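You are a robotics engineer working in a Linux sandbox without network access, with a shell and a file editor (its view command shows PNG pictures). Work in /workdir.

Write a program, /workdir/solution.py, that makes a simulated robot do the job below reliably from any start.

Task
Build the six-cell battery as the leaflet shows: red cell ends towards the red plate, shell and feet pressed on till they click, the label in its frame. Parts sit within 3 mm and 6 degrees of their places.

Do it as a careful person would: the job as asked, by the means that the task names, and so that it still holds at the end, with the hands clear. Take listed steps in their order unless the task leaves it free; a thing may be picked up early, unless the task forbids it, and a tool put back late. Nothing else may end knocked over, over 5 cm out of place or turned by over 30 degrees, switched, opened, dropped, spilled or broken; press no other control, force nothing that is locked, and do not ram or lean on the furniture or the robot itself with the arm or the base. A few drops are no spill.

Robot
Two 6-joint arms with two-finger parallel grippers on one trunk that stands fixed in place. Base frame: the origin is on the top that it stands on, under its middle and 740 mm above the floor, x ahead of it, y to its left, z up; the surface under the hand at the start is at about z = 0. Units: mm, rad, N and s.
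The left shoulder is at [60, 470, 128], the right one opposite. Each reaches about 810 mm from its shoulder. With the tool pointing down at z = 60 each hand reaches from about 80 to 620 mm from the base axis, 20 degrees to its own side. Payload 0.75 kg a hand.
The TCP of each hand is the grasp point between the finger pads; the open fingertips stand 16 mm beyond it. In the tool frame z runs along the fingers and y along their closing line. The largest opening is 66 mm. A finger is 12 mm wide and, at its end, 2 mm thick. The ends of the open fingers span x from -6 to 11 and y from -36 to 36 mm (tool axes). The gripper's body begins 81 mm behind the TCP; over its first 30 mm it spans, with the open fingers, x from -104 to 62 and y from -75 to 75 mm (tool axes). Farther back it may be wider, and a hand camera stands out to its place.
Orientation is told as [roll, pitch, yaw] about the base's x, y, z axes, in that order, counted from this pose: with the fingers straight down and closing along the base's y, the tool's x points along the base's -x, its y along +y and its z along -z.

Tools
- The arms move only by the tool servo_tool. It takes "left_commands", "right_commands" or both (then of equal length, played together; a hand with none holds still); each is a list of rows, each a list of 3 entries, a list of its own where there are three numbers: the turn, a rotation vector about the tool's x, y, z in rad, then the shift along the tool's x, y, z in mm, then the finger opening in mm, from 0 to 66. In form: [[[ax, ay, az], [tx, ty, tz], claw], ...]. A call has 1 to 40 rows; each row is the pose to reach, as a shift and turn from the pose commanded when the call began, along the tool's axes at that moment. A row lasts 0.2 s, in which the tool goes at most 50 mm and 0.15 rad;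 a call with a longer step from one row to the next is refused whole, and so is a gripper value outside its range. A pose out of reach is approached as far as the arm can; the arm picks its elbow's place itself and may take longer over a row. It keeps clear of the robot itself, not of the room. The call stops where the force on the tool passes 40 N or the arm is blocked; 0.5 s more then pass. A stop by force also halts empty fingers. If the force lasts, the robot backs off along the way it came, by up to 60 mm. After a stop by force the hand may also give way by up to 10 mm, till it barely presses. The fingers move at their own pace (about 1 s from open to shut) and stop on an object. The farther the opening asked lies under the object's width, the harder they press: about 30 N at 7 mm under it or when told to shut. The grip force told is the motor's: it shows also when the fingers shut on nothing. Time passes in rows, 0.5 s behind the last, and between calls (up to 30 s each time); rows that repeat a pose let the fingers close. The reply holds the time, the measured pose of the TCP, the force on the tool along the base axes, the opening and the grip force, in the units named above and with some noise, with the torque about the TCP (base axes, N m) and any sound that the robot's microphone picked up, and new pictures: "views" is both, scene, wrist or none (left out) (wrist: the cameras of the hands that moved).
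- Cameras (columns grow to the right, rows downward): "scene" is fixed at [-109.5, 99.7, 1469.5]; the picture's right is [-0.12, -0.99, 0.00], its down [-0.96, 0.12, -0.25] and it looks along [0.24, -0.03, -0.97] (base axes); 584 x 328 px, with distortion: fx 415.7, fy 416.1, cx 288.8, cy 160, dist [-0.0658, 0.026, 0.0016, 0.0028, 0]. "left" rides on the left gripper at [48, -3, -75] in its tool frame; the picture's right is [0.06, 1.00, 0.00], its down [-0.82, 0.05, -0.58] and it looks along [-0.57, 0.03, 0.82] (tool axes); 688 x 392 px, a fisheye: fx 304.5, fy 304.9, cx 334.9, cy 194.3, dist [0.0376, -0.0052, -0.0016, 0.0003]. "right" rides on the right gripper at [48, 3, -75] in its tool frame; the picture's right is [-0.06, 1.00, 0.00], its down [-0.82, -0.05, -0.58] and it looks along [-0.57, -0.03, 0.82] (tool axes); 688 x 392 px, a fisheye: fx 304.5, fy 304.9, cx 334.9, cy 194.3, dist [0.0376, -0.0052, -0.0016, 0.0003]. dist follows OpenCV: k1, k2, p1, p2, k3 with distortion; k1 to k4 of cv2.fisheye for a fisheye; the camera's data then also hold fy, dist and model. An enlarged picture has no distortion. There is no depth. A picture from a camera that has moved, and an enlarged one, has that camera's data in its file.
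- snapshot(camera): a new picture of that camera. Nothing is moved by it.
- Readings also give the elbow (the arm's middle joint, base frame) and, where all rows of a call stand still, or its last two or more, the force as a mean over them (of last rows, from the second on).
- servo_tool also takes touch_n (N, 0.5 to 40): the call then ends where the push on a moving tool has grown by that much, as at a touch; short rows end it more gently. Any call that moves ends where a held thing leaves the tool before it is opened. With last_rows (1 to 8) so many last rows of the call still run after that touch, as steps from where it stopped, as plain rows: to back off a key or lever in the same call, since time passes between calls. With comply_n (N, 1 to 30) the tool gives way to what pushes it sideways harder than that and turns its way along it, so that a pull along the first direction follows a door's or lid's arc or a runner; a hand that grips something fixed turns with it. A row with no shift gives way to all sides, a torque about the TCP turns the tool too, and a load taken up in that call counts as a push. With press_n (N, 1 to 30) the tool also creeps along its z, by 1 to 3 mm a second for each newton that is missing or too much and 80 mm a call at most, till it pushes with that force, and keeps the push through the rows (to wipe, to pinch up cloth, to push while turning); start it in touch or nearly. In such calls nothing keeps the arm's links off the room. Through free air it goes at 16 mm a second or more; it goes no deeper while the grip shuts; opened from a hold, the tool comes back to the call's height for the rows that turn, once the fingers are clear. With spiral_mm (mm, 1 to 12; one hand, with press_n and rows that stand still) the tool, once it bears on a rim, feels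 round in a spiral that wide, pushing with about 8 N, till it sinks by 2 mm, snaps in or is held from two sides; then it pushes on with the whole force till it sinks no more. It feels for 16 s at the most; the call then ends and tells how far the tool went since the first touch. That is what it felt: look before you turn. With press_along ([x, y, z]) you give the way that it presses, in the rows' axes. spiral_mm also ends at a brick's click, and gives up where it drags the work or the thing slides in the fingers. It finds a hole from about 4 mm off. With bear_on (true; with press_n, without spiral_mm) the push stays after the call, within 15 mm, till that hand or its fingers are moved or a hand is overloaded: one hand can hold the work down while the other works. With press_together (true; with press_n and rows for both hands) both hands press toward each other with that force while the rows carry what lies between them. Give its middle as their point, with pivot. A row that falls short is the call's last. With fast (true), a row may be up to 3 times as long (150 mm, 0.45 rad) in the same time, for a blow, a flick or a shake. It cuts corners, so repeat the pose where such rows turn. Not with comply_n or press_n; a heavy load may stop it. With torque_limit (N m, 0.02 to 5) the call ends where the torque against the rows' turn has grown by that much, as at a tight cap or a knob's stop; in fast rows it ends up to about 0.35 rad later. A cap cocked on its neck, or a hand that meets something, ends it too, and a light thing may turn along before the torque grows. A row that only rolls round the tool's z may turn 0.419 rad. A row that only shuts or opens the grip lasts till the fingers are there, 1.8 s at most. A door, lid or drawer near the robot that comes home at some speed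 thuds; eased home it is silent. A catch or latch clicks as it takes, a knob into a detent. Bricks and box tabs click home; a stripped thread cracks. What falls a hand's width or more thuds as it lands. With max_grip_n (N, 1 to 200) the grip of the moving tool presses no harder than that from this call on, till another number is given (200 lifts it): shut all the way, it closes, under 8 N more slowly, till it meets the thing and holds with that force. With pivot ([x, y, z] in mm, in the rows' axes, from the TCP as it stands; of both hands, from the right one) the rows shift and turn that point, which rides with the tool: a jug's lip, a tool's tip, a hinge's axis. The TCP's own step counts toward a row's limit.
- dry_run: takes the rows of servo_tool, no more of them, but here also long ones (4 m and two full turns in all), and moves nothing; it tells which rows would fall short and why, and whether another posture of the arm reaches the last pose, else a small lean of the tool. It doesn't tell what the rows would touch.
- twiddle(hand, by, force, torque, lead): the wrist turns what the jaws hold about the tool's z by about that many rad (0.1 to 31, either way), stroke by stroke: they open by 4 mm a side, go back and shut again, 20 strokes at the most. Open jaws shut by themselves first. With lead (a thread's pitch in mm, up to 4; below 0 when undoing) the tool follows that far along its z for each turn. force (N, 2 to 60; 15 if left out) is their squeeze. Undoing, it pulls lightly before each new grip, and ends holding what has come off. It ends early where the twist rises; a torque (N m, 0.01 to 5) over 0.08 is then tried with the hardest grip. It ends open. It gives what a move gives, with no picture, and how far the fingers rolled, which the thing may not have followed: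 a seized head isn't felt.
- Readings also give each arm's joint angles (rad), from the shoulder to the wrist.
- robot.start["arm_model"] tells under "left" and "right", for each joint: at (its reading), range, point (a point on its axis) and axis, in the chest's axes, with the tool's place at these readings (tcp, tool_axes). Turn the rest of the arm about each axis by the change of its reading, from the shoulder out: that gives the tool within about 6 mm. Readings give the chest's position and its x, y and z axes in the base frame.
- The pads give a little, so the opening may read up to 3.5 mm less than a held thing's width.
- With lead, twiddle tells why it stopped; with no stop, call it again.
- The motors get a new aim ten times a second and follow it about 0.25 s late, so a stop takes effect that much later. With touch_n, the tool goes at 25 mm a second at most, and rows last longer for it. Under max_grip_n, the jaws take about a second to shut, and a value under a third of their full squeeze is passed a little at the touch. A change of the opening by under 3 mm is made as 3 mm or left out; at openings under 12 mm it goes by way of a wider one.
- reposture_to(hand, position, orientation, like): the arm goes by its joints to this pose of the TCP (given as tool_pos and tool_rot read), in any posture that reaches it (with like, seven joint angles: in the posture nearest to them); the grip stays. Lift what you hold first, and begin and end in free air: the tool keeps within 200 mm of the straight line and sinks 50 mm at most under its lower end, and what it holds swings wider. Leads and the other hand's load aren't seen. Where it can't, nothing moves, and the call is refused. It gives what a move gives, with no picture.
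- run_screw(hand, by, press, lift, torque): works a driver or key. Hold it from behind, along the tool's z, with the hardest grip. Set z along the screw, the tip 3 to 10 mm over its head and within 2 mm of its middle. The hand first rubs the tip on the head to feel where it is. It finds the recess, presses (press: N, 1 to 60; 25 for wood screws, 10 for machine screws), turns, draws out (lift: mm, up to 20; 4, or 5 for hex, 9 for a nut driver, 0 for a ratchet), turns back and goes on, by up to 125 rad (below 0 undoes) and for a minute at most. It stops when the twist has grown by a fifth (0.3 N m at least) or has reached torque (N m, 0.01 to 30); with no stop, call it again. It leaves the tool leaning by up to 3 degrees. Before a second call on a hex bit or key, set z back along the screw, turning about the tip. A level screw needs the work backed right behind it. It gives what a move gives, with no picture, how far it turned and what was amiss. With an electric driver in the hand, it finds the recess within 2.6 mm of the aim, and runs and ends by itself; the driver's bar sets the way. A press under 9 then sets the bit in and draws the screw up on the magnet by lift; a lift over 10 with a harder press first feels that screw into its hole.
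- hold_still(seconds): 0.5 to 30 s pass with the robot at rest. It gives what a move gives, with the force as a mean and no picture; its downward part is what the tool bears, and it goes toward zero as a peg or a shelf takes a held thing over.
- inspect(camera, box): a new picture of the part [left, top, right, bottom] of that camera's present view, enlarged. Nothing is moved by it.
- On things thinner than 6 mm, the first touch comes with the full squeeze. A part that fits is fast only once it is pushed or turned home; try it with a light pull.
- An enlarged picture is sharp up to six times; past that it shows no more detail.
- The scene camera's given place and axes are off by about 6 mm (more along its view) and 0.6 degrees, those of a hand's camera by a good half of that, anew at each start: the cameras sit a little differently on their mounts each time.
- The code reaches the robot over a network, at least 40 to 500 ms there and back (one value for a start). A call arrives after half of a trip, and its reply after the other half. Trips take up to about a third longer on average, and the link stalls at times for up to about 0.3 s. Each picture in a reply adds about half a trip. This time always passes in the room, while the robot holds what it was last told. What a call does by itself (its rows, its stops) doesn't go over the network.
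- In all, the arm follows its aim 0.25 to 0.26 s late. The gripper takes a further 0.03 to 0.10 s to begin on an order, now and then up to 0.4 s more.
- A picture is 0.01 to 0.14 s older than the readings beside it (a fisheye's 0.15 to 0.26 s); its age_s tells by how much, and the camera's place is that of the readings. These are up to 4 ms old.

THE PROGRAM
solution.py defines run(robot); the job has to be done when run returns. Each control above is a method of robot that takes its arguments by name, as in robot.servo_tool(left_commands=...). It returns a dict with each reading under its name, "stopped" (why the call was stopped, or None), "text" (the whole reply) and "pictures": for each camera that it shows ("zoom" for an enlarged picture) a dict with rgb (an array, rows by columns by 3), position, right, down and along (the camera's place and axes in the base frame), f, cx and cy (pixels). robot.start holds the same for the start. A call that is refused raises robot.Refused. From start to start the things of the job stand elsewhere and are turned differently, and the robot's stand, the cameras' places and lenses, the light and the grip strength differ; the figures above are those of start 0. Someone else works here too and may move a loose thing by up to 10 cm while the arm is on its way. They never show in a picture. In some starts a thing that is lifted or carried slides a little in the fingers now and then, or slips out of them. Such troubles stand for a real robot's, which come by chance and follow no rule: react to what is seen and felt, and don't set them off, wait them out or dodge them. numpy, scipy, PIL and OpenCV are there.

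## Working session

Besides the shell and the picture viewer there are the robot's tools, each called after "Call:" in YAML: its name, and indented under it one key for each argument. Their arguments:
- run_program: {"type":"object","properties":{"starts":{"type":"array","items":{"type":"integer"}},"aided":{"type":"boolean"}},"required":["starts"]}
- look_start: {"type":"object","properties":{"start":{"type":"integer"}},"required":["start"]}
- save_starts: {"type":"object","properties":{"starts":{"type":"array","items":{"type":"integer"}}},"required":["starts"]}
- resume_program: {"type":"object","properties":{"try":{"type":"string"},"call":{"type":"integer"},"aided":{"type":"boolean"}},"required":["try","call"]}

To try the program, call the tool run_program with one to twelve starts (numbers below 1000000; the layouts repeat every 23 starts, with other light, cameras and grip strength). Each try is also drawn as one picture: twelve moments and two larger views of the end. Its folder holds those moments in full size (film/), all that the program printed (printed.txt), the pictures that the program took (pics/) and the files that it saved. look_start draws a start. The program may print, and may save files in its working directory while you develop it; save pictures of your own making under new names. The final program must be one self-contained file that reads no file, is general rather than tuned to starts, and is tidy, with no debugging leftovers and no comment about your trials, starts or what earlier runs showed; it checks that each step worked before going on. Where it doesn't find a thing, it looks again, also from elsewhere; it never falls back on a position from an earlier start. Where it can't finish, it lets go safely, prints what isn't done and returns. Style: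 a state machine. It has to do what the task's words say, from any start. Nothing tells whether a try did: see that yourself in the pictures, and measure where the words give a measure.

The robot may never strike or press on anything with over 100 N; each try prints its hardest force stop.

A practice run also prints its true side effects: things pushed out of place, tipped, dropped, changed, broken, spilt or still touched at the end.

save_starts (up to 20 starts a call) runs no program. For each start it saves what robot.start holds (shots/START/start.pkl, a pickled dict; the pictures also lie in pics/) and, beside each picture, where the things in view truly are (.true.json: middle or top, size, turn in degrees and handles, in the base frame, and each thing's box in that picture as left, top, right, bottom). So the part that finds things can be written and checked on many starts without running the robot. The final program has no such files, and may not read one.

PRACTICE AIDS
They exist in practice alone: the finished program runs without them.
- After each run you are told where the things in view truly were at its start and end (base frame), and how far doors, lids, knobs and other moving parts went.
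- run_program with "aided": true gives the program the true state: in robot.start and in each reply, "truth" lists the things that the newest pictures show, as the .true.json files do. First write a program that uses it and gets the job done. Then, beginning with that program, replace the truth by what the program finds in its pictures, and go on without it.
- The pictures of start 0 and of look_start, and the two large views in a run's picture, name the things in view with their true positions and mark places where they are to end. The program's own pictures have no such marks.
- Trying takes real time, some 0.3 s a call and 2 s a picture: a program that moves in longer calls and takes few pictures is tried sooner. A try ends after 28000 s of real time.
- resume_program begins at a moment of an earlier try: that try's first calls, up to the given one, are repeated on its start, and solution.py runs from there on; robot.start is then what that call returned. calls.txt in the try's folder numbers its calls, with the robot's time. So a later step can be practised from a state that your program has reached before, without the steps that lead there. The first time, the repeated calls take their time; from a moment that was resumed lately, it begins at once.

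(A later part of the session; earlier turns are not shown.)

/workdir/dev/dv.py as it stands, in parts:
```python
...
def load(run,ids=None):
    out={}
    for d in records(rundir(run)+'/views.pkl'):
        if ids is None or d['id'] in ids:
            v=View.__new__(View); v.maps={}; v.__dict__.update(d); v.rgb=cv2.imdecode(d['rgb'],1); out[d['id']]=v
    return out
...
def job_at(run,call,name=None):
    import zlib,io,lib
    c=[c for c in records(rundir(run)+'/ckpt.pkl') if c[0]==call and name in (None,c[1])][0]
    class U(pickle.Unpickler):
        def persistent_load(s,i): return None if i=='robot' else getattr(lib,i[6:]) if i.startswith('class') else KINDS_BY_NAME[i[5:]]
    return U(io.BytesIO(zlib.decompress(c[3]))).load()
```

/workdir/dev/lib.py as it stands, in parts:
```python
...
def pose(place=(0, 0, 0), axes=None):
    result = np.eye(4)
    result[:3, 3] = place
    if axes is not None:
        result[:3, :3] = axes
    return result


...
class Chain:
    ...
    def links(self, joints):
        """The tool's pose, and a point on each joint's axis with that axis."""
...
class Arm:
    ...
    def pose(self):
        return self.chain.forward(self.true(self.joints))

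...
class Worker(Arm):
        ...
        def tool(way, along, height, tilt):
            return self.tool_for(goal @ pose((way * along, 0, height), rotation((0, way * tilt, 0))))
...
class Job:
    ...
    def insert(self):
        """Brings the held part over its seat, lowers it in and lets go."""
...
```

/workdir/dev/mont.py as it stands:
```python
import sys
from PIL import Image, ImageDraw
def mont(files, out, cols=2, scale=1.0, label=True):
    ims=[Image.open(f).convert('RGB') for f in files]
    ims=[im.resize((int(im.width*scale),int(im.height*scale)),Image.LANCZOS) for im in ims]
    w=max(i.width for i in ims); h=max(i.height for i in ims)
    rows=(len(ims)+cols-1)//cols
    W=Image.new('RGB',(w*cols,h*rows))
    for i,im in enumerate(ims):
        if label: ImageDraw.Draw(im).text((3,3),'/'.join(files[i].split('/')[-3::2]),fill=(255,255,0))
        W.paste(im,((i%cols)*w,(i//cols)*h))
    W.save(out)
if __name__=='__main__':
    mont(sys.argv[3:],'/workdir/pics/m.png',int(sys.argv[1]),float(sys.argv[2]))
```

```bash
cd /workdir; cat dev/src/60_job.py; cat dev/exp/debug.py; cat dev/dv.py dev/sv.py
```

```text
# --------------------------------------------------------------------------- the job

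# Views of the jig, for the right arm: distance, yaw, pitch, roll, and how far towards the arm's own side.
HIGH_VIEWS = ((260, 0, 0.3, -0.2, 40), (200, 0, 0, 0.1, 0), (190, 0.9, 0.2, 0, 30), (250, 1.57, -0.1, 0, 30),
              (200, 1.57, 0.3, 0, 30), (300, 0.6, 0, 0.3, 0), (190, -0.7, 0.1, 0.3, 30), (240, -1.2, 0.35, 0, 60))
LOW_VIEWS = ((140, -1.57, 0, 0, 0), (140, -1.57, 0, 0, 60), (135, 0, 0, 0, 30), (140, 1.57, 0, 0, -30),
             (140, 1.57, 0, 0, 40), (135, 2.9, 0, 0, 30))
# Places of the left hand, and its pitch, from which it sees its half of the bench.
SURVEY = (((330, 470, 270), 0.3), ((410, 380, 290), -0.05), ((380, 150, 270), -0.1), ((260, 170, 260), 0.3),
          ((160, 190, 270), 0.45))
KINDS = (BLACK_PLATE, RED_PLATE, BOARD, CONNECTOR, CELL, SHELL, FOOT)
PATIENCE = 8  # mishaps in a row after which the job is given up


class Job:
    """The state machine. Each state is a method that returns the next state, or None at the end."""

    def __init__(self, robot):
        self.robot, self.bench = robot, Bench()
        self.arms = [Worker(robot, side, self.bench) for side in ('left', 'right')]
        self.calibration = Calibration(self.arms)
        self.seat, self.part, self.arm, self.goal = None, None, None, None
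        self.doubted, self.missing, self.mishaps, self.failed = [], None, 0, None

    def run(self, state):
        while state is not None:
            try:
                state = state()
            except (Trouble, self.robot.Refused) as trouble:
                print('Trouble:', trouble)
                self.mishaps += 1
                self.failed = self.failed if state == self.recover else state.__name__
                state = self.recover if self.mishaps <= PATIENCE else self.finish

    def other(self, arm):
        return self.arms[arm is self.arms[0]]

    def use(self, arm):
        self.other(arm).park()
        self.arm = arm
        return arm

    # ---- getting to know the place

    def view_jig(self, arm, views, lowest):
        for distance, yaw, pitch, roll, aside in views:
            for extra in (0, 30, 60, 90):
                point = self.calibration.jig[:3, 3] + (0, arm.sign * (aside + extra), FLOOR)
                tool = sighting(point, distance, -arm.sign * yaw, pitch, -arm.sign * roll)
                if tool[2, 3] > lowest and arm.can_go(tool):
                    arm.travel(tool)
                    self.calibration.add(arm.look())
                    break

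    def find_jig(self):
        """Each arm finds the jig's marks, views them from all round, and then looks at its own fingers."""
        for arm in self.arms[::-1]:
            self.use(arm)
            for x, y in ((280, 120), (280, 20), (280, 220), (360, 100), (220, 100)):
                arm.travel(tool_pose((x, arm.sign * y, 190), 0, 0.2))
                if self.calibration.add(arm.look()):
                    break
            else:
                raise Trouble('the jig is not found')
            self.view_jig(arm, HIGH_VIEWS, 100)
            arm.travel(tool_pose((250, arm.sign * 280, 150), 0, 0.3))
            for opening in (22, 66):
                arm.grip(opening)
                self.robot.hold_still(seconds=0.5)
                self.calibration.add_fingers(arm.zoom((215, 75, 455, 235)))
        self.calibration.solve()
        self.bench.jig = self.calibration.jig
        return self.survey

    def survey(self):
        """Looks over the whole bench, and notes the leaflet, the dispenser and the parts."""
        views = []
        for arm in self.arms:
            self.use(arm)
            for (x, y, z), pitch in SURVEY[::-1]:
                arm.travel(tool_pose((x, arm.sign * y, z), 0, pitch))
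                views.append(arm.look())
                self.bench.note_bare(views[-1])
        self.bench.find_edges()
        self.bench.find_leaflet(views)
        labels = [fit for view in views for fit in find(view, LABEL, self.bench.may_lie, DISPENSER_TOP)]
        if not labels:
            raise Trouble('the label is not found')
        best = max(labels, key=lambda fit: fit.score)
        self.bench.note(LABEL, best)
        self.bench.note_dispenser(best.pose)
        for kind in KINDS:
            for view in views:
                self.note_all(view, kind)
        return self.refine

    def note_all(self, view, kind):
        for fit in find(view, kind, lambda place: self.bench.may_lie(place) and not self.bench.in_jig(place)):
            doubted = any(other is kind and np.linalg.norm(place - fit.pose[:3, 3]) < 15 for other, place in self.doubted)
            if fit.score > kind.sure + (0.1 if doubted else -0.15):
                self.bench.note(kind, fit)

    def refine(self):
        """Views the marks from the height at which the hands will work."""
        for arm in self.arms[::-1]:
            self.view_jig(self.use(arm), LOW_VIEWS, 50)
        self.calibration.solve()
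        self.bench.jig = self.calibration.jig
        return self.choose

    # ---- what to do next

    def choose(self):
        """The next seat of the leaflet, and for it the part that lies farthest to the same side."""
        self.seat = next((seat for seat in self.bench.seats if seat.part is None), None)
        if self.seat is None:
            return self.finish
        seats = self.bench.open_seats(self.seat.kind)
        parts = sorted(self.bench.loose(self.seat.kind), key=lambda part: -part.score)[:len(seats)]
        if not parts or self.missing is not None:
            return self.search
        parts = [part for part in parts if part.score > part.kind.sure] or parts[:1]
        side = np.sign(self.seat.pose[0, 3] - np.mean([seat.pose[0, 3] for seat in seats]))
        if self.part not in parts:
            self.part = max(parts, key=lambda part: -side * part.place[1])
        return self.take_label if self.part.kind is LABEL else self.fetch

    def look_over(self, place, kind):
        arm = self.use(self.arms[int(place[1] < 0)])
        arm.grip(66)
        for turns in ((0, 0.5, -0.5, 1.0, -1.0), (1.3, -1.3, 2.0, -2.0)):
            tool = arm.vantage(place * (1, 1, 0), 300, 0, turns)
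            if tool is not None:
                arm.travel(tool)
                self.note_all(arm.zoom_on(place[None] * (1, 1, 0), 125), kind)

    def search(self):
        """Looks for a missing part: where it was last, beside its fellows, and then all over the bench."""
        kind = self.seat.kind
        places = [] if self.missing is None else [self.missing]
        places += [part.place for part in self.bench.parts if kind in PLATES and part.kind in PLATES and part.seat is None]
        places += [np.array([x, y, 0.0]) for y in (300, 500, 100, -100, -300, -500) for x in (390, 170)]
        self.missing = None
        for place in places:
            self.look_over(place, kind)
            if any(part.score > kind.sure for part in self.bench.loose(kind)):
                return self.choose
        if self.bench.loose(kind):
            return self.choose
        self.doubted = []
        raise Trouble('no %s is found' % kind.name)

    # ---- moving one part

    def plan(self, planner, arms):
        plan = planner.best(self.part.pose, arms)
        if plan.arm is None:
            self.doubt()
            raise Trouble('the %s is out of reach' % self.part.kind.name)
        return plan

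    def doubt(self):
        self.bench.forget([self.part])
        self.doubted.append((self.part.kind, self.part.place))
        if self.part.score > self.part.kind.sure:
            self.missing = self.part.place

    def fetch(self):
        """Measures the part from two sides, takes it and lifts it."""
        part, kind = self.part, self.part.kind
        plan = self.plan(Planner(self.bench, self.arms, part, self.seat), self.arms)
        arm = self.use(plan.arm)
        arm.grip(66)
        views = [arm.side_view(kind, part.pose, part.pose @ plan.turn @ plan.hold)]
        fit = locate(views[0], kind, part.pose)
        if fit.score < kind.sure:
            self.doubt()
            return self.choose
        part.pose, part.score = fit.pose, fit.score
        self.bench.forget([other for other in self.bench.overlapping(kind, part.pose) if other is not part])
        plan = self.plan(Planner(self.bench, self.arms, part, self.seat), [arm])
        arm.travel(shifted(part.pose @ plan.turn @ plan.hold, UP * HOVER))
        views.append(arm.picture_of(kind, part.pose))
        fit = Fit(kind.shape, views, part.pose, spread_of(kind, 1.5)).run()
        if min(rating(kind.shape, view, fit.pose) for view in views) < kind.sure - 0.1:
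            raise Trouble('the %s is not where it was' % kind.name)
        part.pose, self.goal = fit.pose, plan.goal
        arm.take(part, part.pose @ plan.turn, plan.hold)
        arm.rise(HOVER + 6)
        return self.hand_over if part.toppled else self.relay if plan.goal is None else self.insert

    def relay(self):
        """Stands the part on a bare spot from where it can be taken to its seat."""
        frame = Planner(self.bench, self.arms, self.part, self.seat).resting_place(self.arm, inverse(self.arm.in_hand))
        if frame is None:
            raise Trouble('there is no room to put the %s down' % self.part.kind.name)
        self.arm.set_down(frame)
        return self.fetch

    def hand_over(self):
        """Passes a toppled part to the other hand, which takes it by its faces."""
        giver, taker, part, kind = self.arm, self.other(self.arm), self.part, self.part.kind
        giver.travel(giver.tool_for(self.goal))
        giver.measure_load()
        frame = giver.pose @ giver.in_hand
        along = -np.sign(inverse(giver.in_hand)[0, 3]) * handing_place(kind)
        hold = min((holding(along, kind.tips, yaw) for yaw in (0, np.pi)), key=lambda hold: taker.cost(frame @ hold, 20, []))
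        taker.grip(40)
        taker.move(frame @ hold @ pose((0, 0, -90)))
        taker.move(frame @ hold @ pose((0, 0, -HOVER)), 12.0)
        views = [taker.picture_of(kind, frame), giver.picture_of(kind, frame)]
        part.pose = Fit(kind.shape, views, frame, spread_of(kind, 1.5)).run().pose
        taker.take(part, part.pose, hold)
        giver.let_go(14.0)
        giver.move(giver.pose @ pose((0, 0, -70)), 10.0)
        self.use(taker)
        planner = Planner(self.bench, self.arms, part, self.seat)
        cost, self.goal = planner.putting(taker, hold)
        return self.insert if cost < planner.least + RELAY else self.relay

    def insert(self):
        """Brings the held part over its seat, lowers it in and lets go."""
        arm, kind = self.arm, self.part.kind
        arm.travel(shifted(arm.tool_for(self.goal), UP * (kind.entry + 8)))
        (arm.tuck_in if kind is CELL else arm.slot_in)(self.goal)
        arm.let_go(6.0)
        arm.rise(HOVER)
        return self.check

    def check(self):
        """Looks from two sides whether the part lies in its seat; if it lies askew, it is taken anew."""
        arm, part, kind = self.arm, self.part, self.part.kind
        arm.grip(66)
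        views = [arm.picture_of(kind, self.goal), arm.side_view(kind, self.goal, arm.pose)]
        fit = Fit(kind.shape, views, self.goal, spread_of(kind, 2.0)).run()
        part.pose, error = fit.pose, inverse(self.goal) @ fit.pose
        if fit.score < kind.sure - 0.15:
            self.doubt()
            raise Trouble('the %s is not seen in its seat' % kind.name)
        if np.abs(error[:2, 3]).max() > 2.6 or error[2, 3] > kind.release + kind.play + 1:
            raise Trouble('the %s lies askew' % kind.name)
        return self.press

    def press(self):
        """Presses the part home, and feels that it is down."""
        arm, part, kind = self.arm, self.part, self.part.kind
        arm.grip(12 if kind is CELL else 0)
        top = kind.half[2] - (2.0 if kind is CELL else 0)
        for along in (0, -70, 70) if kind is SHELL else (0,):
            tools = [self.goal @ holding(along, top - 3 * abs(lean), yaw, lean) for lean in LEANS[:7] for yaw in (np.pi / 2, -np.pi / 2, 0, np.pi)
                     if kind is not CELL or yaw in (0, np.pi)]
            tool = next((tool for tool in tools if arm.cost(tool, 0, list(self.bench.fixtures.values())) < 1), None)
            if tool is not None and not arm.press(tool, kind.force, kind in (SHELL, FOOT)):
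                raise Trouble('the %s does not go home' % kind.name)
        part.seat, self.seat.part, part.pose, self.mishaps = self.seat, part, self.goal, 0
        return self.choose

    def take_label(self):
        return self.finish

    # ---- the end, and mishaps

    def recover(self):
        """Gets the hands clear after a mishap and decides how to go on."""
        for arm in self.arms:
            if arm.held is not None and not arm.grips(thickness(arm.held.kind, inverse(arm.in_hand))):
                self.bench.forget([arm.held])
                arm.held, self.missing = None, arm.pose[:3, 3]
            if arm.pose[2, 3] < CARRY - 5:
                arm.grip(0 if arm.held else arm.width + 8)
                arm.rise(min(CARRY - arm.pose[2, 3], 35))
        if self.seat is None:
            return getattr(self, self.failed)
        return self.relay if self.arm.held else self.choose

    def finish(self):
        for arm in self.arms:
            arm.park()
        for seat in self.bench.seats:
            if seat.part is None:
                print('Not done: the %s of step %d' % (seat.kind.name, seat.step))


def run(robot):
    job = Job(robot)
    job.run(job.find_jig)
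import pickle as _pickle, sys as _sys, time as _time, zlib as _zlib, base64 as _b64, io as _io, traceback as _tb
np.set_printoptions(precision=1, suppress=True, linewidth=200)
class D: calls = 0; t = 0; views = 0; job = None; truth = []; stop_at = None; state = ''; troubles = 0; only = None
def log(*a):
    import re
    with open('log.txt', 'a') as f: print(re.sub(r'(?<=\S) +', ' ', ' '.join(map(str, a))).replace('[ ', '['), file=f)
def six(T): return np.r_[T[:3, 3], np.degrees(rotation_vector(T[:3, :3]))]
class Spy:
    def __init__(s, robot): s.r = robot; s.start = robot.start; s.Refused = robot.Refused
    def __getattr__(s, name):
        def call(**k):
            D.calls += 1
            r = getattr(s.r, name)(**k); D.t = r.get('t', D.t)
            if r.get('truth'): D.truth = r['truth']
            extra = [l for l in r['text'].split('\n') if not l.startswith(('t:', 'left_', 'right_', 'chest')) and 'picture' not in l and 'truth' not in l and 'joints allow' not in l and l.strip() not in ('', 'taken')]
            if not hasattr(D, 'keys'): D.keys = set(r)
            if set(r) - D.keys: log('      new keys', {k: str(r[k])[:80] for k in set(r) - D.keys}); D.keys |= set(r)
            if extra and name != 'inspect': log('      #%d %s: %s' % (D.calls, name, ' | '.join(extra)[:260]))
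            return r
        return call
def keep(view, tag):
    d = {k: v for k, v in view.__dict__.items() if k not in ('arm', 'maps', 'lens')}
    d.update(side=view.arm.side, tag=tag, t=D.t, rgb=cv2.imencode('.jpg', view.rgb, [cv2.IMWRITE_JPEG_QUALITY, 97, cv2.IMWRITE_JPEG_SAMPLING_FACTOR, cv2.IMWRITE_JPEG_SAMPLING_FACTOR_444])[1], truth=D.truth, jig=D.job.calibration.jig if D.job else None)
    with open('views.pkl', 'ab') as f: _pickle.dump(d, f)
def wrap_method(cls, name, after):
    old = getattr(cls, name)
    def new(self, *a, **k):
        r = old(self, *a, **k); after(self, r, *a, **k); return r
    setattr(cls, name, new)
def _view(self, v, *a):
    v.id = D.views; D.views += 1; keep(v, D.state)
wrap_method(Arm, 'view', _view)
KIND_OF = {id(k.shape): k for k in (BLACK_PLATE, WHITE_PLATE, RED_PLATE, BOARD, CONNECTOR, CELL, SHELL, FOOT, LABEL)}
def truth_of(kind, place):
    word = {'upper shell': 'upper', 'board': 'protection'}.get(kind.name, kind.name.split()[0])
    T = [t for t in D.truth if word in t['name']]
    return min(T, key=lambda t: np.linalg.norm(place - t['centre'])) if T else None
def note_fit(fit, caller):
    kind = KIND_OF.get(id(fit.shape))
    if kind is None or not fit.views: return log('    fit', caller, 'no view') if kind else None
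    hand = np.allclose(fit.views[0].tool, np.eye(4))
    with open('fits.pkl', 'ab') as f: _pickle.dump(dict(kind=kind.name, ids=[v.id for v in fit.views], pose=fit.pose, guess=fit.guess, hand=hand, caller=caller, score=fit.score, spread=fit.spread), f)
    t = None if hand else truth_of(kind, fit.pose[:3, 3])
    log('    fit %s v%s %.2f (%.2f %.2f)' % (caller, [v.id for v in fit.views], fit.score, fit.lines, fit.colours), 'moved', six(inverse(fit.guess) @ fit.pose),
        *(['each', ['%.2f' % rating(fit.shape, v, fit.pose) for v in fit.views]] if len(fit.views) > 1 else []),
        *(['vs truth', fit.pose[:3, 3] - t['centre'], 'tilt', t['tilt']] if t else []))
_run = Fit.run
def run_fit(self, *a, **k):
    _run(self, *a, **k); caller = _sys._getframe(1).f_code.co_name
    if caller not in ('find', '<genexpr>', 'locate', '<listcomp>'): note_fit(self, caller)
    return self
Fit.run = run_fit
_locate = locate
def locate(*a, **k):
    fit = _locate(*a, **k); note_fit(fit, 'locate'); return fit
wrap_method(Arm, 'settle', lambda s, r, T, *a, **k: log('    settle', s.side[0], six(pose((s.pose - T)[:3, 3], s.pose[:3, :3] @ T[:3, :3].T)), '#%d' % D.calls))
wrap_method(Arm, 'descend', lambda s, r, T, *a, **k: log('    descend', (s.pose - T)[:3, 3], 'F', s.force, '#%d' % D.calls))
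wrap_method(Arm, 'push', lambda s, r, T, F, *a, **k: log('    push %.0f' % F, (s.pose - T)[:3, 3], 'F', s.force, '#%d' % D.calls))
wrap_method(Arm, 'grip', lambda s, r, w: log('    grip', s.side[0], round(w, 1), '->', s.width) if w < 66 else None)
def _plan(s, p, *a):
    log('    plan %s %.1f at' % (p.arm.side, p.cost), s.part.place, 'hold', apply(p.hold, TIP), 'lean %.2f roll %.2f' % (np.arccos(min(1, abs(p.hold[2, 2]))), np.arccos(min(1, p.turn[2, 2]))), 'relay' if p.goal is None else '')
wrap_method(Job, 'plan', _plan)
class _P(_pickle.Pickler):
    def persistent_id(s, o):
        if isinstance(o, Spy): return 'robot'
        if isinstance(o, Kind): return 'kind:' + o.name
        if isinstance(o, type) and o.__module__ == Job.__module__: return 'class:' + o.__name__
    def reducer_override(s, o):
        if isinstance(o, View):
            d = dict(o.__dict__, maps={}, rgb=np.zeros(o.rgb.shape, np.uint8)); return object.__new__, (View,), d
        return NotImplemented
def checkpoint(job, name):
    f = _io.BytesIO(); _P(f).dump(job)
    with open('ckpt.pkl', 'ab') as g: _pickle.dump((D.calls, name, D.views, _zlib.compress(f.getvalue())), g)
def restore(robot, blob):
    class U(_pickle.Unpickler):
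        def persistent_load(s, i):
            return robot if i == 'robot' else globals()[i[6:]] if i.startswith('class') else next(k for k in KIND_OF.values() if k.name == i[5:])
    return U(_io.BytesIO(_zlib.decompress(blob))).load()
STATES = [n for n in 'find_jig survey refine choose search fetch relay hand_over insert check press take_label lay_label smooth_label recover clear_up inspect_all finish'.split() if hasattr(Job, n)]
def _state(name):
    old = getattr(Job, name)
    def new(self):
        D.state = name
        if name != 'choose':
            log('#%d t%.0f cpu%.0f %s %s' % (D.calls, D.t, _time.process_time(), name, '' if self.seat is None else '%s %s' % (self.seat.kind.name, self.seat.pose[:2, 3])))
        checkpoint(self, name)
        if D.stop_at and D.stop_at(self, name): return None
        try: r = old(self)
        except Exception as e:
            log('  !!', repr(e), '<-', ' '.join(f.name for f in _tb.extract_tb(e.__traceback__) if f.name != 'new')); raise
        if name in ('find_jig', 'refine'):
            c = self.calibration; m = c.residuals(c.values)[0] * 0.4
            log('    jig', c.jig[:3, 3], np.degrees(yaw_of(c.jig)).round(2), 'views', [len(c.sightings[a]) for a in self.arms], 'fingers', [len(c.tips[a]) for a in self.arms], 'med %.2f rms %.2f' % (np.median(abs(m)), m.std()))
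        if name in ('survey', 'search'):
            log('    parts', ', '.join('%s %.2f (%d %d)%s' % (p.kind.name, p.score, *p.place[:2], ' T' * bool(p.toppled)) for p in self.bench.parts if p.seat is None), '| leaflet', 'leaflet' in self.bench.fixtures)
        return r
    new.__name__ = name
    setattr(Job, name, new)
for _n in STATES: _state(_n)
RESUME = None
def begin(robot):
    robot = Spy(robot)
    if RESUME is None:
        D.job = Job(robot); return D.job, D.job.find_jig
    D.calls, name, D.views, blob = _pickle.loads(_b64.b64decode(RESUME))
    D.job = restore(robot, blob); return D.job, getattr(D.job, name)
def run(robot):
    job, state = begin(robot)
    job.run(state)
    print('calls', D.calls, 't', D.t, 'cpu %.0f' % _time.process_time())
import sys,glob,pickle; sys.path.insert(0,'/workdir/dev')
from lib import *
np.set_printoptions(precision=2,suppress=True,linewidth=200)
def views(run):
    f=open(glob.glob(f'/workdir/runs/{run}/views.pkl' if '_' in run else f'/workdir/runs/{run}*/views.pkl')[0],'rb'); out=[]
    while True:
        try: d=pickle.load(f)
        except EOFError: break
        v=View.__new__(View); v.cast=np.zeros(2); v.maps={}; v.__dict__.update(d); v.height=max(v.read[2,3],100); v.rgb=cv2.imdecode(d['rgb'],1); out.append(v)
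    for side in ('left','right'):
        C=[]
        for v in out:
            if v.side==side and v.tag=='cal':
                P=apply(v.jig,grid((-80,-70,-60,-10,0,10,60,70,80),LANES,(10,))); m=v.sees(P)
                if m.sum()>3: C.append(np.median(lookup(v.smooth(),v.project(P[m])),0))
        if C:
            l=np.log(np.median(C,0)+8)
            for v in out:
                if v.side==side: v.cast=l[[0,2]]-l[1]
    return out
def show(ims,cols=2,scale=1.0,tags=None,out='/workdir/pics/m.png',gamma=1.0):
    ims=[cv2.resize(np.ascontiguousarray(i),None,fx=scale,fy=scale,interpolation=cv2.INTER_CUBIC if scale>1 else cv2.INTER_AREA) for i in ims]
    ims=[np.dstack([i]*3) if i.ndim==2 else i for i in ims]
    if gamma!=1: ims=[(255*(i/255.)**gamma).astype(np.uint8) for i in ims]
    h=max(i.shape[0] for i in ims); w=max(i.shape[1] for i in ims); rows=(len(ims)+cols-1)//cols
    W=np.zeros((h*rows,w*cols,3),np.uint8)
    for k,i in enumerate(ims):
        i=i.copy()
        if tags: cv2.putText(i,str(tags[k]),(3,14),0,0.5,(255,255,0),1,cv2.LINE_AA)
        W[(k//cols)*h:(k//cols)*h+i.shape[0],(k%cols)*w:(k%cols)*w+i.shape[1]]=i
    cv2.imwrite(out,W[...,::-1])
def ortho(v,frame,xr,yr,res=0.1,grid=5,gamma=1.0):
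    """picture of the plane z=0 of frame; x to the right, y up"""
    xs=np.arange(xr[0],xr[1],res); ys=np.arange(yr[1],yr[0],-res)
    X,Y=np.meshgrid(xs,ys); u=v.project(apply(frame,np.dstack([X,Y,0*X]))).astype(np.float32)
    im=cv2.remap(v.rgb,u[...,0],u[...,1],cv2.INTER_CUBIC)
    im=(255*(im/255.)**gamma).astype(np.uint8)
    if grid:
        o=im.copy()
        for x in np.arange(np.ceil(xr[0]/grid)*grid,xr[1],grid):
            c=int(round((x-xr[0])/res)); cv2.line(o,(c,0),(c,im.shape[0]),(0,255,0),1)
        for y in np.arange(np.ceil(yr[0]/grid)*grid,yr[1],grid):
            c=int(round((yr[1]-y)/res)); cv2.line(o,(0,c),(im.shape[1],c),(0,255,0),1)
        im=cv2.addWeighted(im,.8,o,.2,0)
        g=grid*(2 if grid/res<40 else 1)
        for x in np.arange(np.ceil(xr[0]/g)*g,xr[1],g): cv2.putText(im,'%g'%x,(int((x-xr[0])/res)-8,im.shape[0]-4),0,0.4,(255,255,0),1,cv2.LINE_AA)
        for y in np.arange(np.ceil(yr[0]/g)*g,yr[1],g): cv2.putText(im,'%g'%y,(1,int((yr[1]-y)/res)+4),0,0.4,(255,255,0),1,cv2.LINE_AA)
    return im
def plane(origin,x,y):
    x=np.array(x,float); y=np.array(y,float)
    return pose(origin,np.array([x,y,np.cross(x,y)]).T)
def refit(v):
    """turn a zoom so that the marks fall in place"""
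    P=apply(v.jig,MARKS); u=v.project(P); im=v.rgb.astype(np.float32); obs=[]
    for k,(p,q) in enumerate(zip(P,u)):
        r=int(5.5*v.focal[0]/np.linalg.norm(p-v.pose[:3,3]))
        x,y=int(q[0]),int(q[1])
        if min(x,y)<r or max(x,y)>687-r: continue
        w=im[y-r:y+r,x-r:x+r]; s=w[...,0]-w[...,1] if k<6 else w.mean(2)
        s=s-np.median(s); m=s>0.5*np.percentile(s,99.5)
        n,l,st,c=cv2.connectedComponentsWithStats(m.astype(np.uint8))
        j=1+np.argmin(np.linalg.norm(c[1:]-r,axis=1)+1000*(st[1:,4]<30))
        obs.append((p,c[j]+[x-r,y-r]))
    P=np.array([o[0] for o in obs]); U=np.array([o[1] for o in obs]); T=v.pose
    x=least_squares(lambda x:((v.project(P,T@nudge(x*[.5,.5,.5,.002,.002,.002]))-U).ravel()/0.5,x),np.zeros(6))
    v.pose=T@nudge(x*[.5,.5,.5,.002,.002,.002]); return len(obs),x,(v.project(P)-U).std()
def overlay(v,shape,frame,crop=None,zoom=1,gamma=1.0):
    im=(255*(v.rgb/255.)**gamma).astype(np.uint8); e,sp,_=outline(shape,v,frame); u=v.project(apply(frame,e[:,:3])) if len(e) else np.zeros((0,2)); o=np.zeros(2)
    if crop:
        c=v.project(frame[:3,3]); M=np.array([[zoom,0,crop*zoom-c[0]*zoom],[0,zoom,crop*zoom-c[1]*zoom]]); im=cv2.warpAffine(im,M,(2*crop*zoom,)*2,flags=cv2.INTER_CUBIC); f=lambda u:u*zoom+M[:,2]
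    else: f=lambda u:u; im=im.copy()
    for p in f(u): cv2.circle(im,(int(p[0]*8),int(p[1]*8)),10,(0,255,0),-1,cv2.LINE_AA,3)
    for n,P,w in sp:
        for p in f(v.project(apply(frame,P))): cv2.circle(im,(int(p[0]),int(p[1])),1,(255,0,255) if w>0 else (255,255,0),-1)
    return im
class Fake:
    def __init__(s,n): s.start=pickle.load(open(f'/workdir/shots/{n}/start.pkl','rb'))
KINDS_BY_NAME={k.name:k for k in (CELL,BLACK_PLATE,WHITE_PLATE,RED_PLATE,BOARD,CONNECTOR,FOOT,SHELL,LABEL)}
def records(path):
    f=open(glob.glob(path)[0],'rb')
    while True:
        try: yield pickle.load(f)
        except EOFError: return
def rundir(run): return f'/workdir/runs/{run}' if '_' in run else f'/workdir/runs/{run}*'
def load(run,ids=None):
    out={}
    for d in records(rundir(run)+'/views.pkl'):
        if ids is None or d['id'] in ids:
            v=View.__new__(View); v.maps={}; v.__dict__.update(d); v.rgb=cv2.imdecode(d['rgb'],1); out[d['id']]=v
    return out
def fits(run): return list(records(rundir(run)+'/fits.pkl'))
def six(T): return np.r_[T[:3, 3], np.degrees(rotation_vector(T[:3, :3]))]
def job_at(run,call,name=None):
    import zlib,io,lib
    c=[c for c in records(rundir(run)+'/ckpt.pkl') if c[0]==call and name in (None,c[1])][0]
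    class U(pickle.Unpickler):
        def persistent_load(s,i): return None if i=='robot' else getattr(lib,i[6:]) if i.startswith('class') else KINDS_BY_NAME[i[5:]]
    return U(io.BytesIO(zlib.decompress(c[3]))).load()
# sv.py RUN "[view ids]" scale cols [raw]: views with the last fit made on them
from dv import *
I=list(eval(sys.argv[2])); sc=float(sys.argv[3]) if len(sys.argv)>3 else .45; cols=int(sys.argv[4]) if len(sys.argv)>4 else 4
V=load(sys.argv[1],I); F=fits(sys.argv[1]) if len(sys.argv)<6 else []; ims=[]
for i in I:
    f=[f for f in F if i in f['ids']]; v=V[i]
    ims.append(overlay(v.in_hand() if f[-1]['hand'] else v,KINDS_BY_NAME[f[-1]['kind']].shape,f[-1]['pose'],gamma=.8) if f else v.rgb)
show(ims,cols,sc,['%d %s'%(i,V[i].tag) for i in I])
```

```bash
cd /workdir; ls runs | tail -12; grep -v "new keys" runs/023_start6/log.txt | awk '/fetch board/{c++} c>=1 && c<=2' | cut -c1-260 | head -60
```

```text
016_start0
017_start11
018_start11
018_start13
019_start11
020_start11
021_start11
022_start11
023_start0
023_start11
023_start6
023_start9
#293 t550 cpu35 fetch board [-30. 22.2]
    plan right 0.4 at [477.4 -472.2 3.2] hold [-14. -2. -0.] lean 1.57 roll 0.00 
    fit locate v[72] 0.91 (0.46 1.00) moved [1.6 -5.6 3.3 -5. 2.1 2.8] vs truth [6.9 -0.1 -5.5] tilt 90
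    plan right 13.3 at [480.9 -472.1 -2.5] hold [-14. -2. -0.] lean 1.57 roll 0.00 
    fit fetch v[72, 73] 0.90 (0.44 0.96) moved [-0.1 1.1 -1.6 -1.9 0.5 0.5] each ['0.71', '1.13'] vs truth [5.2 0.3 -4.5] tilt 90
    grip r 27.0 -> 26.9
    settle r [1. -0.1 0.4 -0. -0. -0.1] #303
    settle r [-0.2 0.6 4.1 0. -0.2 0.3] #308
  !! Trouble('the fingers do not get round the board') <- fetch take
#308 t579 cpu37 recover board [-30. 22.2]
    grip r 36.1 -> 35.9
#310 t583 cpu37 fetch board [-30. 22.2]
    plan right 11.9 at [479.2 -471.7 -1.5] hold [-14. -2. -0.] lean 1.57 roll 0.00 
    fit locate v[74] 1.01 (0.52 1.00) moved [0. -1.8 2. -2.3 -0.3 -0.8] vs truth [7.3 -0.3 -6. ] tilt 90
    plan right 17.9 at [481.3 -472.3 -3. ] hold [-14. -2. -0.] lean 1.57 roll 0.00 
    fit fetch v[74, 75] 0.92 (0.45 0.96) moved [0. 1.3 -1. 0. -1. 0.2] each ['0.87', '0.99'] vs truth [6.2 0.1 -4.9] tilt 90
    grip r 27.0 -> 27.0
    settle r [0.6 0.5 -0. 0.1 -0.4 -0.2] #317
    settle r [0.3 0.7 5.3 0. -0.4 0.1] #322
  !! Trouble('the fingers do not get round the board') <- fetch take
#322 t603 cpu38 recover board [-30. 22.2]
    grip r 36.6 -> 36.3
```

```bash
cd /workdir; grep -v "new keys" runs/023_start11/log.txt | awk '/fetch upper/{c++} c>=1' | cut -c1-260 | head -70
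```

```text
#556 t1068 cpu53 fetch upper shell [0. 0.5]
    plan right 3.1 at [362.4 -149.9 8.3] hold [0. 0. 1.7] lean 0.30 roll 0.00 
    fit locate v[110] 1.13 (0.76 0.83) moved [-5.8 0.2 5.3 -1.5 1.2 0.1] vs truth [-1.5 1.5 -2.5] tilt 0
    plan right 3.1 at [360.5 -155.5 13.5] hold [0. 0. 1.7] lean 0.30 roll 0.00 
    fit fetch v[110, 111] 0.94 (0.64 0.62) moved [-0. -0.8 1.1 0.8 -0.3 -0.1] each ['0.95', '0.95'] vs truth [-0.8 1.2 -1.5] tilt 0
    settle r [0.1 -0.1 0.4 -0.1 -0.1 -0.1] #564
    settle r [-0.1 -0.5 -0.2 -0.2 -0.1 -0.3] #567
    grip r 0 -> 57.4
#569 t1097 cpu54 insert upper shell [0. 0.5]
    fit measure_load v[112] 0.97 (0.74 0.48) moved [-0.3 0. 0.4 -0. 0.1 0.3]
    settle r [-0.5 0. -0.5 0.1 0.1 0.1] #575
    descend [-0.6 0.2 0.9] F [-2.2 -4.6 -1.4] #581
    grip r 63.4 -> 63.4
#583 t1118 cpu55 check upper shell [0. 0.5]
    fit check v[113, 114] 1.06 (0.70 0.71) moved [0.1 0.9 1.3 0.3 0.2 0. ] each ['1.00', '1.12'] vs truth [-0.2 0.2 -2.2] tilt 0
#587 t1122 cpu55 press upper shell [0. 0.5]
    grip r 0 -> 0.0
    settle r [-0.8 0.5 -0.4 0.2 -0.1 0.2] #591
    descend [-0.3 0.8 2.7] F [-0.3 -1.5 0.6] #596
    push 9 [-0.5 -0.4 2.7] F [1.3 1.2 10.3] #597
    push 15 [-0.6 -0.6 2.4] F [0.4 0.3 15.7] #598
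      #599 servo_tool: heard: snap
    push 21 [-0.6 -0.8 1.3] F [5.6 16. 25.9] #599
    push 26 [-0.6 -0.9 1.3] F [7.4 18. 32.3] #600
    push 30 [-0.6 -0.9 1.3] F [2.7 7.4 29. ] #601
    push 30 [-0.7 -0.9 1.3] F [2.6 8.5 28.4] #602
  !! Trouble('the upper shell does not go home') <- press
#603 t1152 cpu56 recover upper shell [0. 0.5]
    grip r 8.0 -> 7.9
#605 t1155 cpu56 fetch upper shell [0. 0.5]
    plan left 0.1 at [273.8 99.2 24.8] hold [0. 0. 0.5] lean 0.00 roll 0.00 
    fit locate v[115] 1.17 (0.70 0.94) moved [-1.2 -1.4 -2.1 0.1 -0.7 0.2] vs truth [0.2 -2. -3.3] tilt 0
    plan left 0.8 at [275.2 98. 22.7] hold [0. 0. 0.5] lean 0.00 roll 0.00 
    fit fetch v[115, 116] 0.96 (0.66 0.62) moved [0.1 0.9 0.1 -0.5 0.3 -0. ] each ['1.02', '0.91'] vs truth [-0.7 -1.9 -3.1] tilt 0
    settle l [-0.5 -0.9 0.5 -0.2 -0.3 0.1] #613
    settle l [-0.5 -0.5 0.3 -0.1 -0. 0. ] #617
    grip l 0 -> 57.4
      #619 servo_tool: stopped in row 8 (left hand): the held thing left the tool; the commanded pose is now the measured one
  !! Trouble('stopped in row 8 (left hand): the held thing left the tool; the commanded pose is now the measured one') <- fetch rise move follow play
#619 t1183 cpu58 recover upper shell [0. 0.5]
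#619 t1183 cpu58 search upper shell [0. 0.5]
  !! Trouble('the left arm has no clear way') <- search look_over travel
#646 t1244 cpu61 recover upper shell [0. 0.5]
#646 t1244 cpu61 search upper shell [0. 0.5]
      #694 servo_tool: the right upper arm leant on something, up to 73 N | hardest press of base, trunk or arm so far: 72 N | stops so far: 1 | stopped in row 22 (right hand): the arm was blocked (upper arm on something outside); the commanded pose is now the
  !! Trouble('stopped in row 22 (right hand): the arm was blocked (upper arm on something outside); the commanded pose is now the measured one') <- search look_over travel follow play
#694 t1361 cpu66 recover upper shell [0. 0.5]
#694 t1361 cpu66 search upper shell [0. 0.5]
      #695 reposture_to: the right upper arm leant on something, up to 9 N | hardest press of base, trunk or arm so far: 72 N | stops so far: 1
      #696 servo_tool: hardest press of base, trunk or arm so far: 72 N | stops so far: 1
      #697 servo_tool: hardest press of base, trunk or arm so far: 72 N | stops so far: 1
      #698 servo_tool: hardest press of base, trunk or arm so far: 72 N | stops so far: 1
      #700 servo_tool: hardest press of base, trunk or arm so far: 72 N | stops so far: 1
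      #702 servo_tool: hardest press of base, trunk or arm so far: 72 N | stops so far: 1
      #703 servo_tool: hardest press of base, trunk or arm so far: 72 N | stops so far: 1
      #705 servo_tool: hardest press of base, trunk or arm so far: 72 N | stops so far: 1
      #707 servo_tool: hardest press of base, trunk or arm so far: 72 N | stops so far: 1
      #708 servo_tool: hardest press of base, trunk or arm so far: 72 N | stops so far: 1
      #710 servo_tool: hardest press of base, trunk or arm so far: 72 N | stops so far: 1
      #712 servo_tool: hardest press of base, trunk or arm so far: 72 N | stops so far: 1
      #713 servo_tool: hardest press of base, trunk or arm so far: 72 N | stops so far: 1
      #715 servo_tool: hardest press of base, trunk or arm so far: 72 N | stops so far: 1
      #717 servo_tool: hardest press of base, trunk or arm so far: 72 N | stops so far: 1
      #718 servo_tool: hardest press of base, trunk or arm so far: 72 N | stops so far: 1
      #720 servo_tool: hardest press of base, trunk or arm so far: 72 N | stops so far: 1
      #722 servo_tool: hardest press of base, trunk or arm so far: 72 N | stops so far: 1
      #723 servo_tool: hardest press of base, trunk or arm so far: 72 N | stops so far: 1
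      #725 servo_tool: hardest press of base, trunk or arm so far: 72 N | stops so far: 1
      #727 servo_tool: hardest press of base, trunk or arm so far: 72 N | stops so far: 1
      #728 servo_tool: hardest press of base, trunk or arm so far: 72 N | stops so far: 1
```

```bash
cd /workdir; ls runs/023_start11 runs/023_start11/film | head -40; sed -n '690,700p' runs/023_start11/calls.txt | cut -c1-300; grep -v "new keys" runs/023_start11/log.txt | grep -v "hardest press of base, trunk or arm so far: 72 N | stops so far: 1$" | tail -22 | cut -c1-300
```

```text
runs/023_start11:
calls.txt
ckpt.pkl
film
film.png
fits.pkl
log.txt
pics
printed.txt
solution.py
views.pkl

runs/023_start11/film:
00_0s.png
01_55s.png
02_95s.png
03_175s.png
04_285s.png
05_434s.png
06_598s.png
07_820s.png
08_1014s.png
09_1260s.png
10_1474s.png
11_1802s.png
690 1350.8 s inspect
691 1354.7 s servo_tool
692 1354.8 s inspect
693 1356.0 s servo_tool
694 1360.9 s servo_tool
695 1362.2 s reposture_to
696 1365.6 s servo_tool
697 1366.6 s servo_tool
698 1368.8 s servo_tool
699 1369.0 s inspect
700 1372.5 s servo_tool
      #865 servo_tool: the right upper arm leant on something, up to 39 N | hardest press of base, trunk or arm so far: 72 N | stops so far: 4 | stopped in row 22 (right hand): the arm was blocked (upper arm on something outside); the commanded pose is now the measured one
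  !! Trouble('stopped in row 22 (right hand): the arm was blocked (upper arm on something outside); the commanded pose is now the measured one') <- search look_over travel follow play
#865 t1748 cpu82 recover upper shell [0. 0.5]
#865 t1748 cpu82 search upper shell [0. 0.5]
      #866 reposture_to: the right upper arm leant on something, up to 12 N | hardest press of base, trunk or arm so far: 72 N | stops so far: 4
      #867 servo_tool: hardest press of base, trunk or arm so far: 72 N | stops so far: 4
      #868 servo_tool: hardest press of base, trunk or arm so far: 72 N | stops so far: 4
      #869 servo_tool: hardest press of base, trunk or arm so far: 72 N | stops so far: 4
      #871 servo_tool: hardest press of base, trunk or arm so far: 72 N | stops so far: 4
      #873 servo_tool: hardest press of base, trunk or arm so far: 72 N | stops so far: 4
      #874 servo_tool: hardest press of base, trunk or arm so far: 72 N | stops so far: 4
      #876 servo_tool: hardest press of base, trunk or arm so far: 72 N | stops so far: 4
      #878 servo_tool: hardest press of base, trunk or arm so far: 72 N | stops so far: 4
      #879 servo_tool: hardest press of base, trunk or arm so far: 72 N | stops so far: 4
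      #881 servo_tool: hardest press of base, trunk or arm so far: 72 N | stops so far: 4
      #883 servo_tool: hardest press of base, trunk or arm so far: 72 N | stops so far: 4
      #884 servo_tool: hardest press of base, trunk or arm so far: 72 N | stops so far: 4
      #886 servo_tool: hardest press of base, trunk or arm so far: 72 N | stops so far: 4
      #888 servo_tool: hardest press of base, trunk or arm so far: 72 N | stops so far: 4
  !! Trouble('the left arm has no clear way') <- search look_over travel
#888 t1796 cpu85 finish upper shell [0. 0.5]
      #889 servo_tool: hardest press of base, trunk or arm so far: 72 N | stops so far: 4
```

```bash
cd /workdir; cat > dev/t30.py <<'E'
from dv import *
V=load('023_start11',range(116,140))
for i,v in V.items(): print(i,v.side,v.t,v.tag,v.tool[:3,3].round(),v.joints.round(2))
j=job_at('023_start11',694)
for a in j.arms:
    print(a.side,a.joints,a.pose[:3,3],a.reply[a.side+'_elbow']); print(a.chain.limits.T)
    print(a.chain.links(a.joints)[1])
E
OMP_NUM_THREADS=1 python3 dev/t30.py
```

```text
116 left 1170.7 fetch [276.  95.  63.] [ 1.05  0.36  1.65 -0.01  1.15 -0.59]
117 left 1190.6 search [213.  96. 202.] [ 1.18  0.15  1.47 -0.01  1.52  1.12]
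118 left 1195.8 search [257.  38. 207.] [ 1.14  0.41  1.07 -0.01  1.65  2.38]
119 left 1202.0 search [331. 299. 204.] [ 0.56 -0.13  1.8  -0.01  1.47  0.49]
120 left 1207.6 search [372. 243. 205.] [ 0.63  0.08  1.54 -0.01  1.51  1.86]
121 left 1213.9 search [111. 298. 206.] [ 1.28 -0.61  2.19 -0.01  1.55  1.22]
122 left 1219.2 search [153. 243. 205.] [ 1.18 -0.38  2.04 -0.01  1.48  2.42]
123 left 1226.9 search [327. 500. 205.] [-0.12 -0.3   1.97 -0.01  1.47 -0.18]
124 left 1230.8 search [372. 443. 205.] [ 0.08 -0.16  1.83 -0.01  1.47  1.32]
125 left 1236.6 search [164. 500. 215.] [-0.2  -0.69  2.23 -0.06  1.84 -0.27]
126 left 1242.2 search [154. 558. 205.] [-0.76 -0.79  2.29 -0.01  1.64 -2.12]
127 left 1252.9 search [328. 302. 207.] [ 0.56 -0.15  1.81 -0.01  1.47  0.49]
128 left 1258.4 search [373. 243. 206.] [ 0.62  0.08  1.54 -0.01  1.51  1.86]
129 left 1264.8 search [111. 299. 206.] [ 1.28 -0.61  2.2  -0.    1.55  1.21]
130 left 1270.2 search [153. 243. 205.] [ 1.18 -0.38  2.03 -0.01  1.49  2.41]
131 left 1277.9 search [328. 499. 206.] [-0.12 -0.3   1.96 -0.01  1.48 -0.18]
132 left 1281.8 search [372. 443. 206.] [ 0.08 -0.16  1.82 -0.01  1.47  1.31]
133 left 1287.6 search [164. 499. 216.] [-0.2  -0.69  2.23 -0.05  1.85 -0.26]
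134 left 1293.3 search [153. 558. 206.] [-0.77 -0.8   2.29 -0.01  1.65 -2.13]
135 left 1303.8 search [329. 102. 209.] [ 0.94  0.33  1.19 -0.01  1.61  0.87]
136 left 1307.7 search [373. 157. 205.] [ 0.78  0.28  1.27 -0.01  1.58 -0.58]
137 left 1313.9 search [111. 100. 206.] [ 1.44  0.04  1.6  -0.01  1.5   1.37]
138 left 1319.2 search [154.  43. 207.] [ 1.35  0.26  1.3  -0.01  1.58  2.58]
139 right 1330.5 search [ 330. -103.  209.] [ 0.93  0.33  1.18 -0.    1.62  0.93]
left [ 0.3  -0.43  1.99 -0.01  1.58  0.23] [279.69 400.8  229.53] [-6.9, 490.9, 426.0]
[[-3.05 -1.82  0.03 -3.05 -1.83 -3.05]
 [ 3.05  1.22  3.11  3.05  2.2   3.05]]
[[ 60.   470.    80.  ]
 [ 60.   470.   128.  ]
 [ -7.82 490.97 425.52]
 [183.22 431.93 427.2 ]
 [278.82 402.48 427.98]
 [278.83 403.11 323.18]]
right [ 1.09 -0.59  2.19  0.    1.55  0.97] [ 142.33 -308.15  202.54] [7.1, -573.0, 410.9]
[[-3.05 -1.82  0.03 -3.05 -1.83 -3.05]
 [ 3.05  1.22  3.11  3.05  2.2   3.05]]
[[  60.   -470.     80.  ]
 [  60.   -470.    128.  ]
 [   6.39 -573.8   410.74]
 [  98.18 -396.21  404.26]
 [ 144.03 -307.39  400.92]
 [ 142.85 -308.68  296.23]]
```

```bash
cd /workdir; python3 dev/mont.py 2 1.0 runs/023_start11/film/09_1260s.png runs/023_start11/film/10_1474s.png; python3 - <<'E'
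import pickle,sys
sys.path.insert(0,'/workdir/dev')
from dv import *
V=load('023_start11',range(139,150))
for i,v in V.items(): print(i,v.side,v.t,v.tag,v.tool[:3,3].round(),v.joints.round(2))
E
```

```text
139 right 1330.5 search [ 330. -103.  209.] [ 0.93  0.33  1.18 -0.    1.62  0.93]
140 right 1334.4 search [ 375. -157.  204.] [ 0.78  0.29  1.26  0.    1.59 -0.53]
141 right 1340.5 search [ 111. -100.  205.] [1.43 0.05 1.59 0.01 1.5  1.42]
142 right 1344.4 search [ 154. -156.  202.] [ 1.27 -0.1   1.77  0.    1.48 -0.03]
143 right 1350.6 search [ 329. -300.  204.] [ 0.56 -0.13  1.8  -0.    1.47  0.55]
144 right 1354.7 search [ 373. -358.  204.] [ 0.34 -0.09  1.75 -0.    1.48 -0.96]
145 left 1368.8 search [328. 304. 206.] [ 0.55 -0.15  1.81 -0.    1.47  0.49]
146 left 1372.5 search [373. 243. 206.] [ 0.62  0.08  1.54 -0.01  1.51  1.86]
147 left 1378.8 search [111. 299. 206.] [ 1.28 -0.61  2.2  -0.    1.55  1.21]
148 left 1384.2 search [153. 244. 205.] [ 1.18 -0.38  2.04 -0.    1.49  2.41]
149 left 1391.9 search [326. 501. 205.] [-0.12 -0.3   1.97 -0.    1.48 -0.18]
```

View /workdir/pics/m.png

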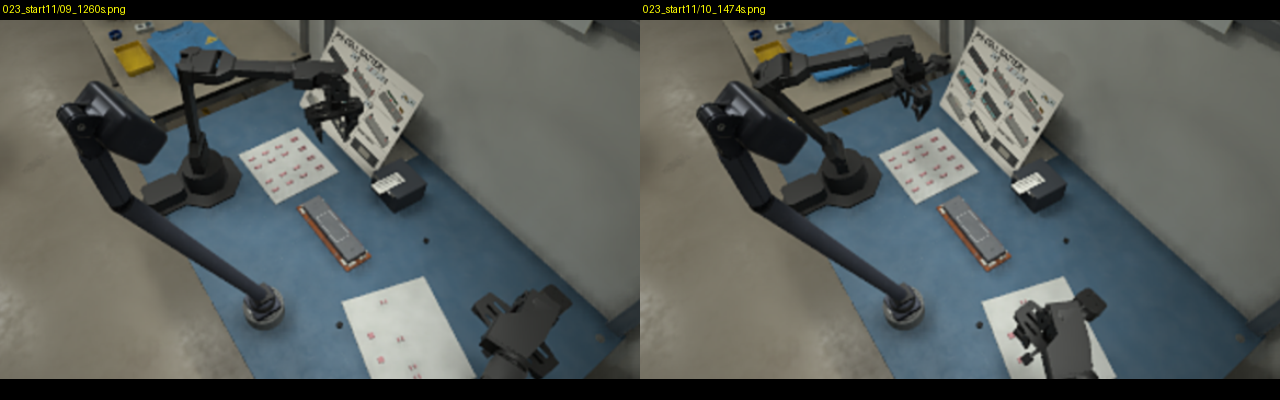

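```bash
cd /workdir; ls shots/11 shots/11/pics; python3 dev/mont.py 3 0.9 $(for i in 0 1 2 3 4 5 6 7 8 9 10 11; do echo shots/$i/pics/000_scene.png; done)
```

```text
shots/11:
pics
start.pkl

shots/11/pics:
000_left.json
000_left.png
000_left.true.json
000_right.json
000_right.png
000_right.true.json
000_scene.json
000_scene.png
000_scene.true.json
```

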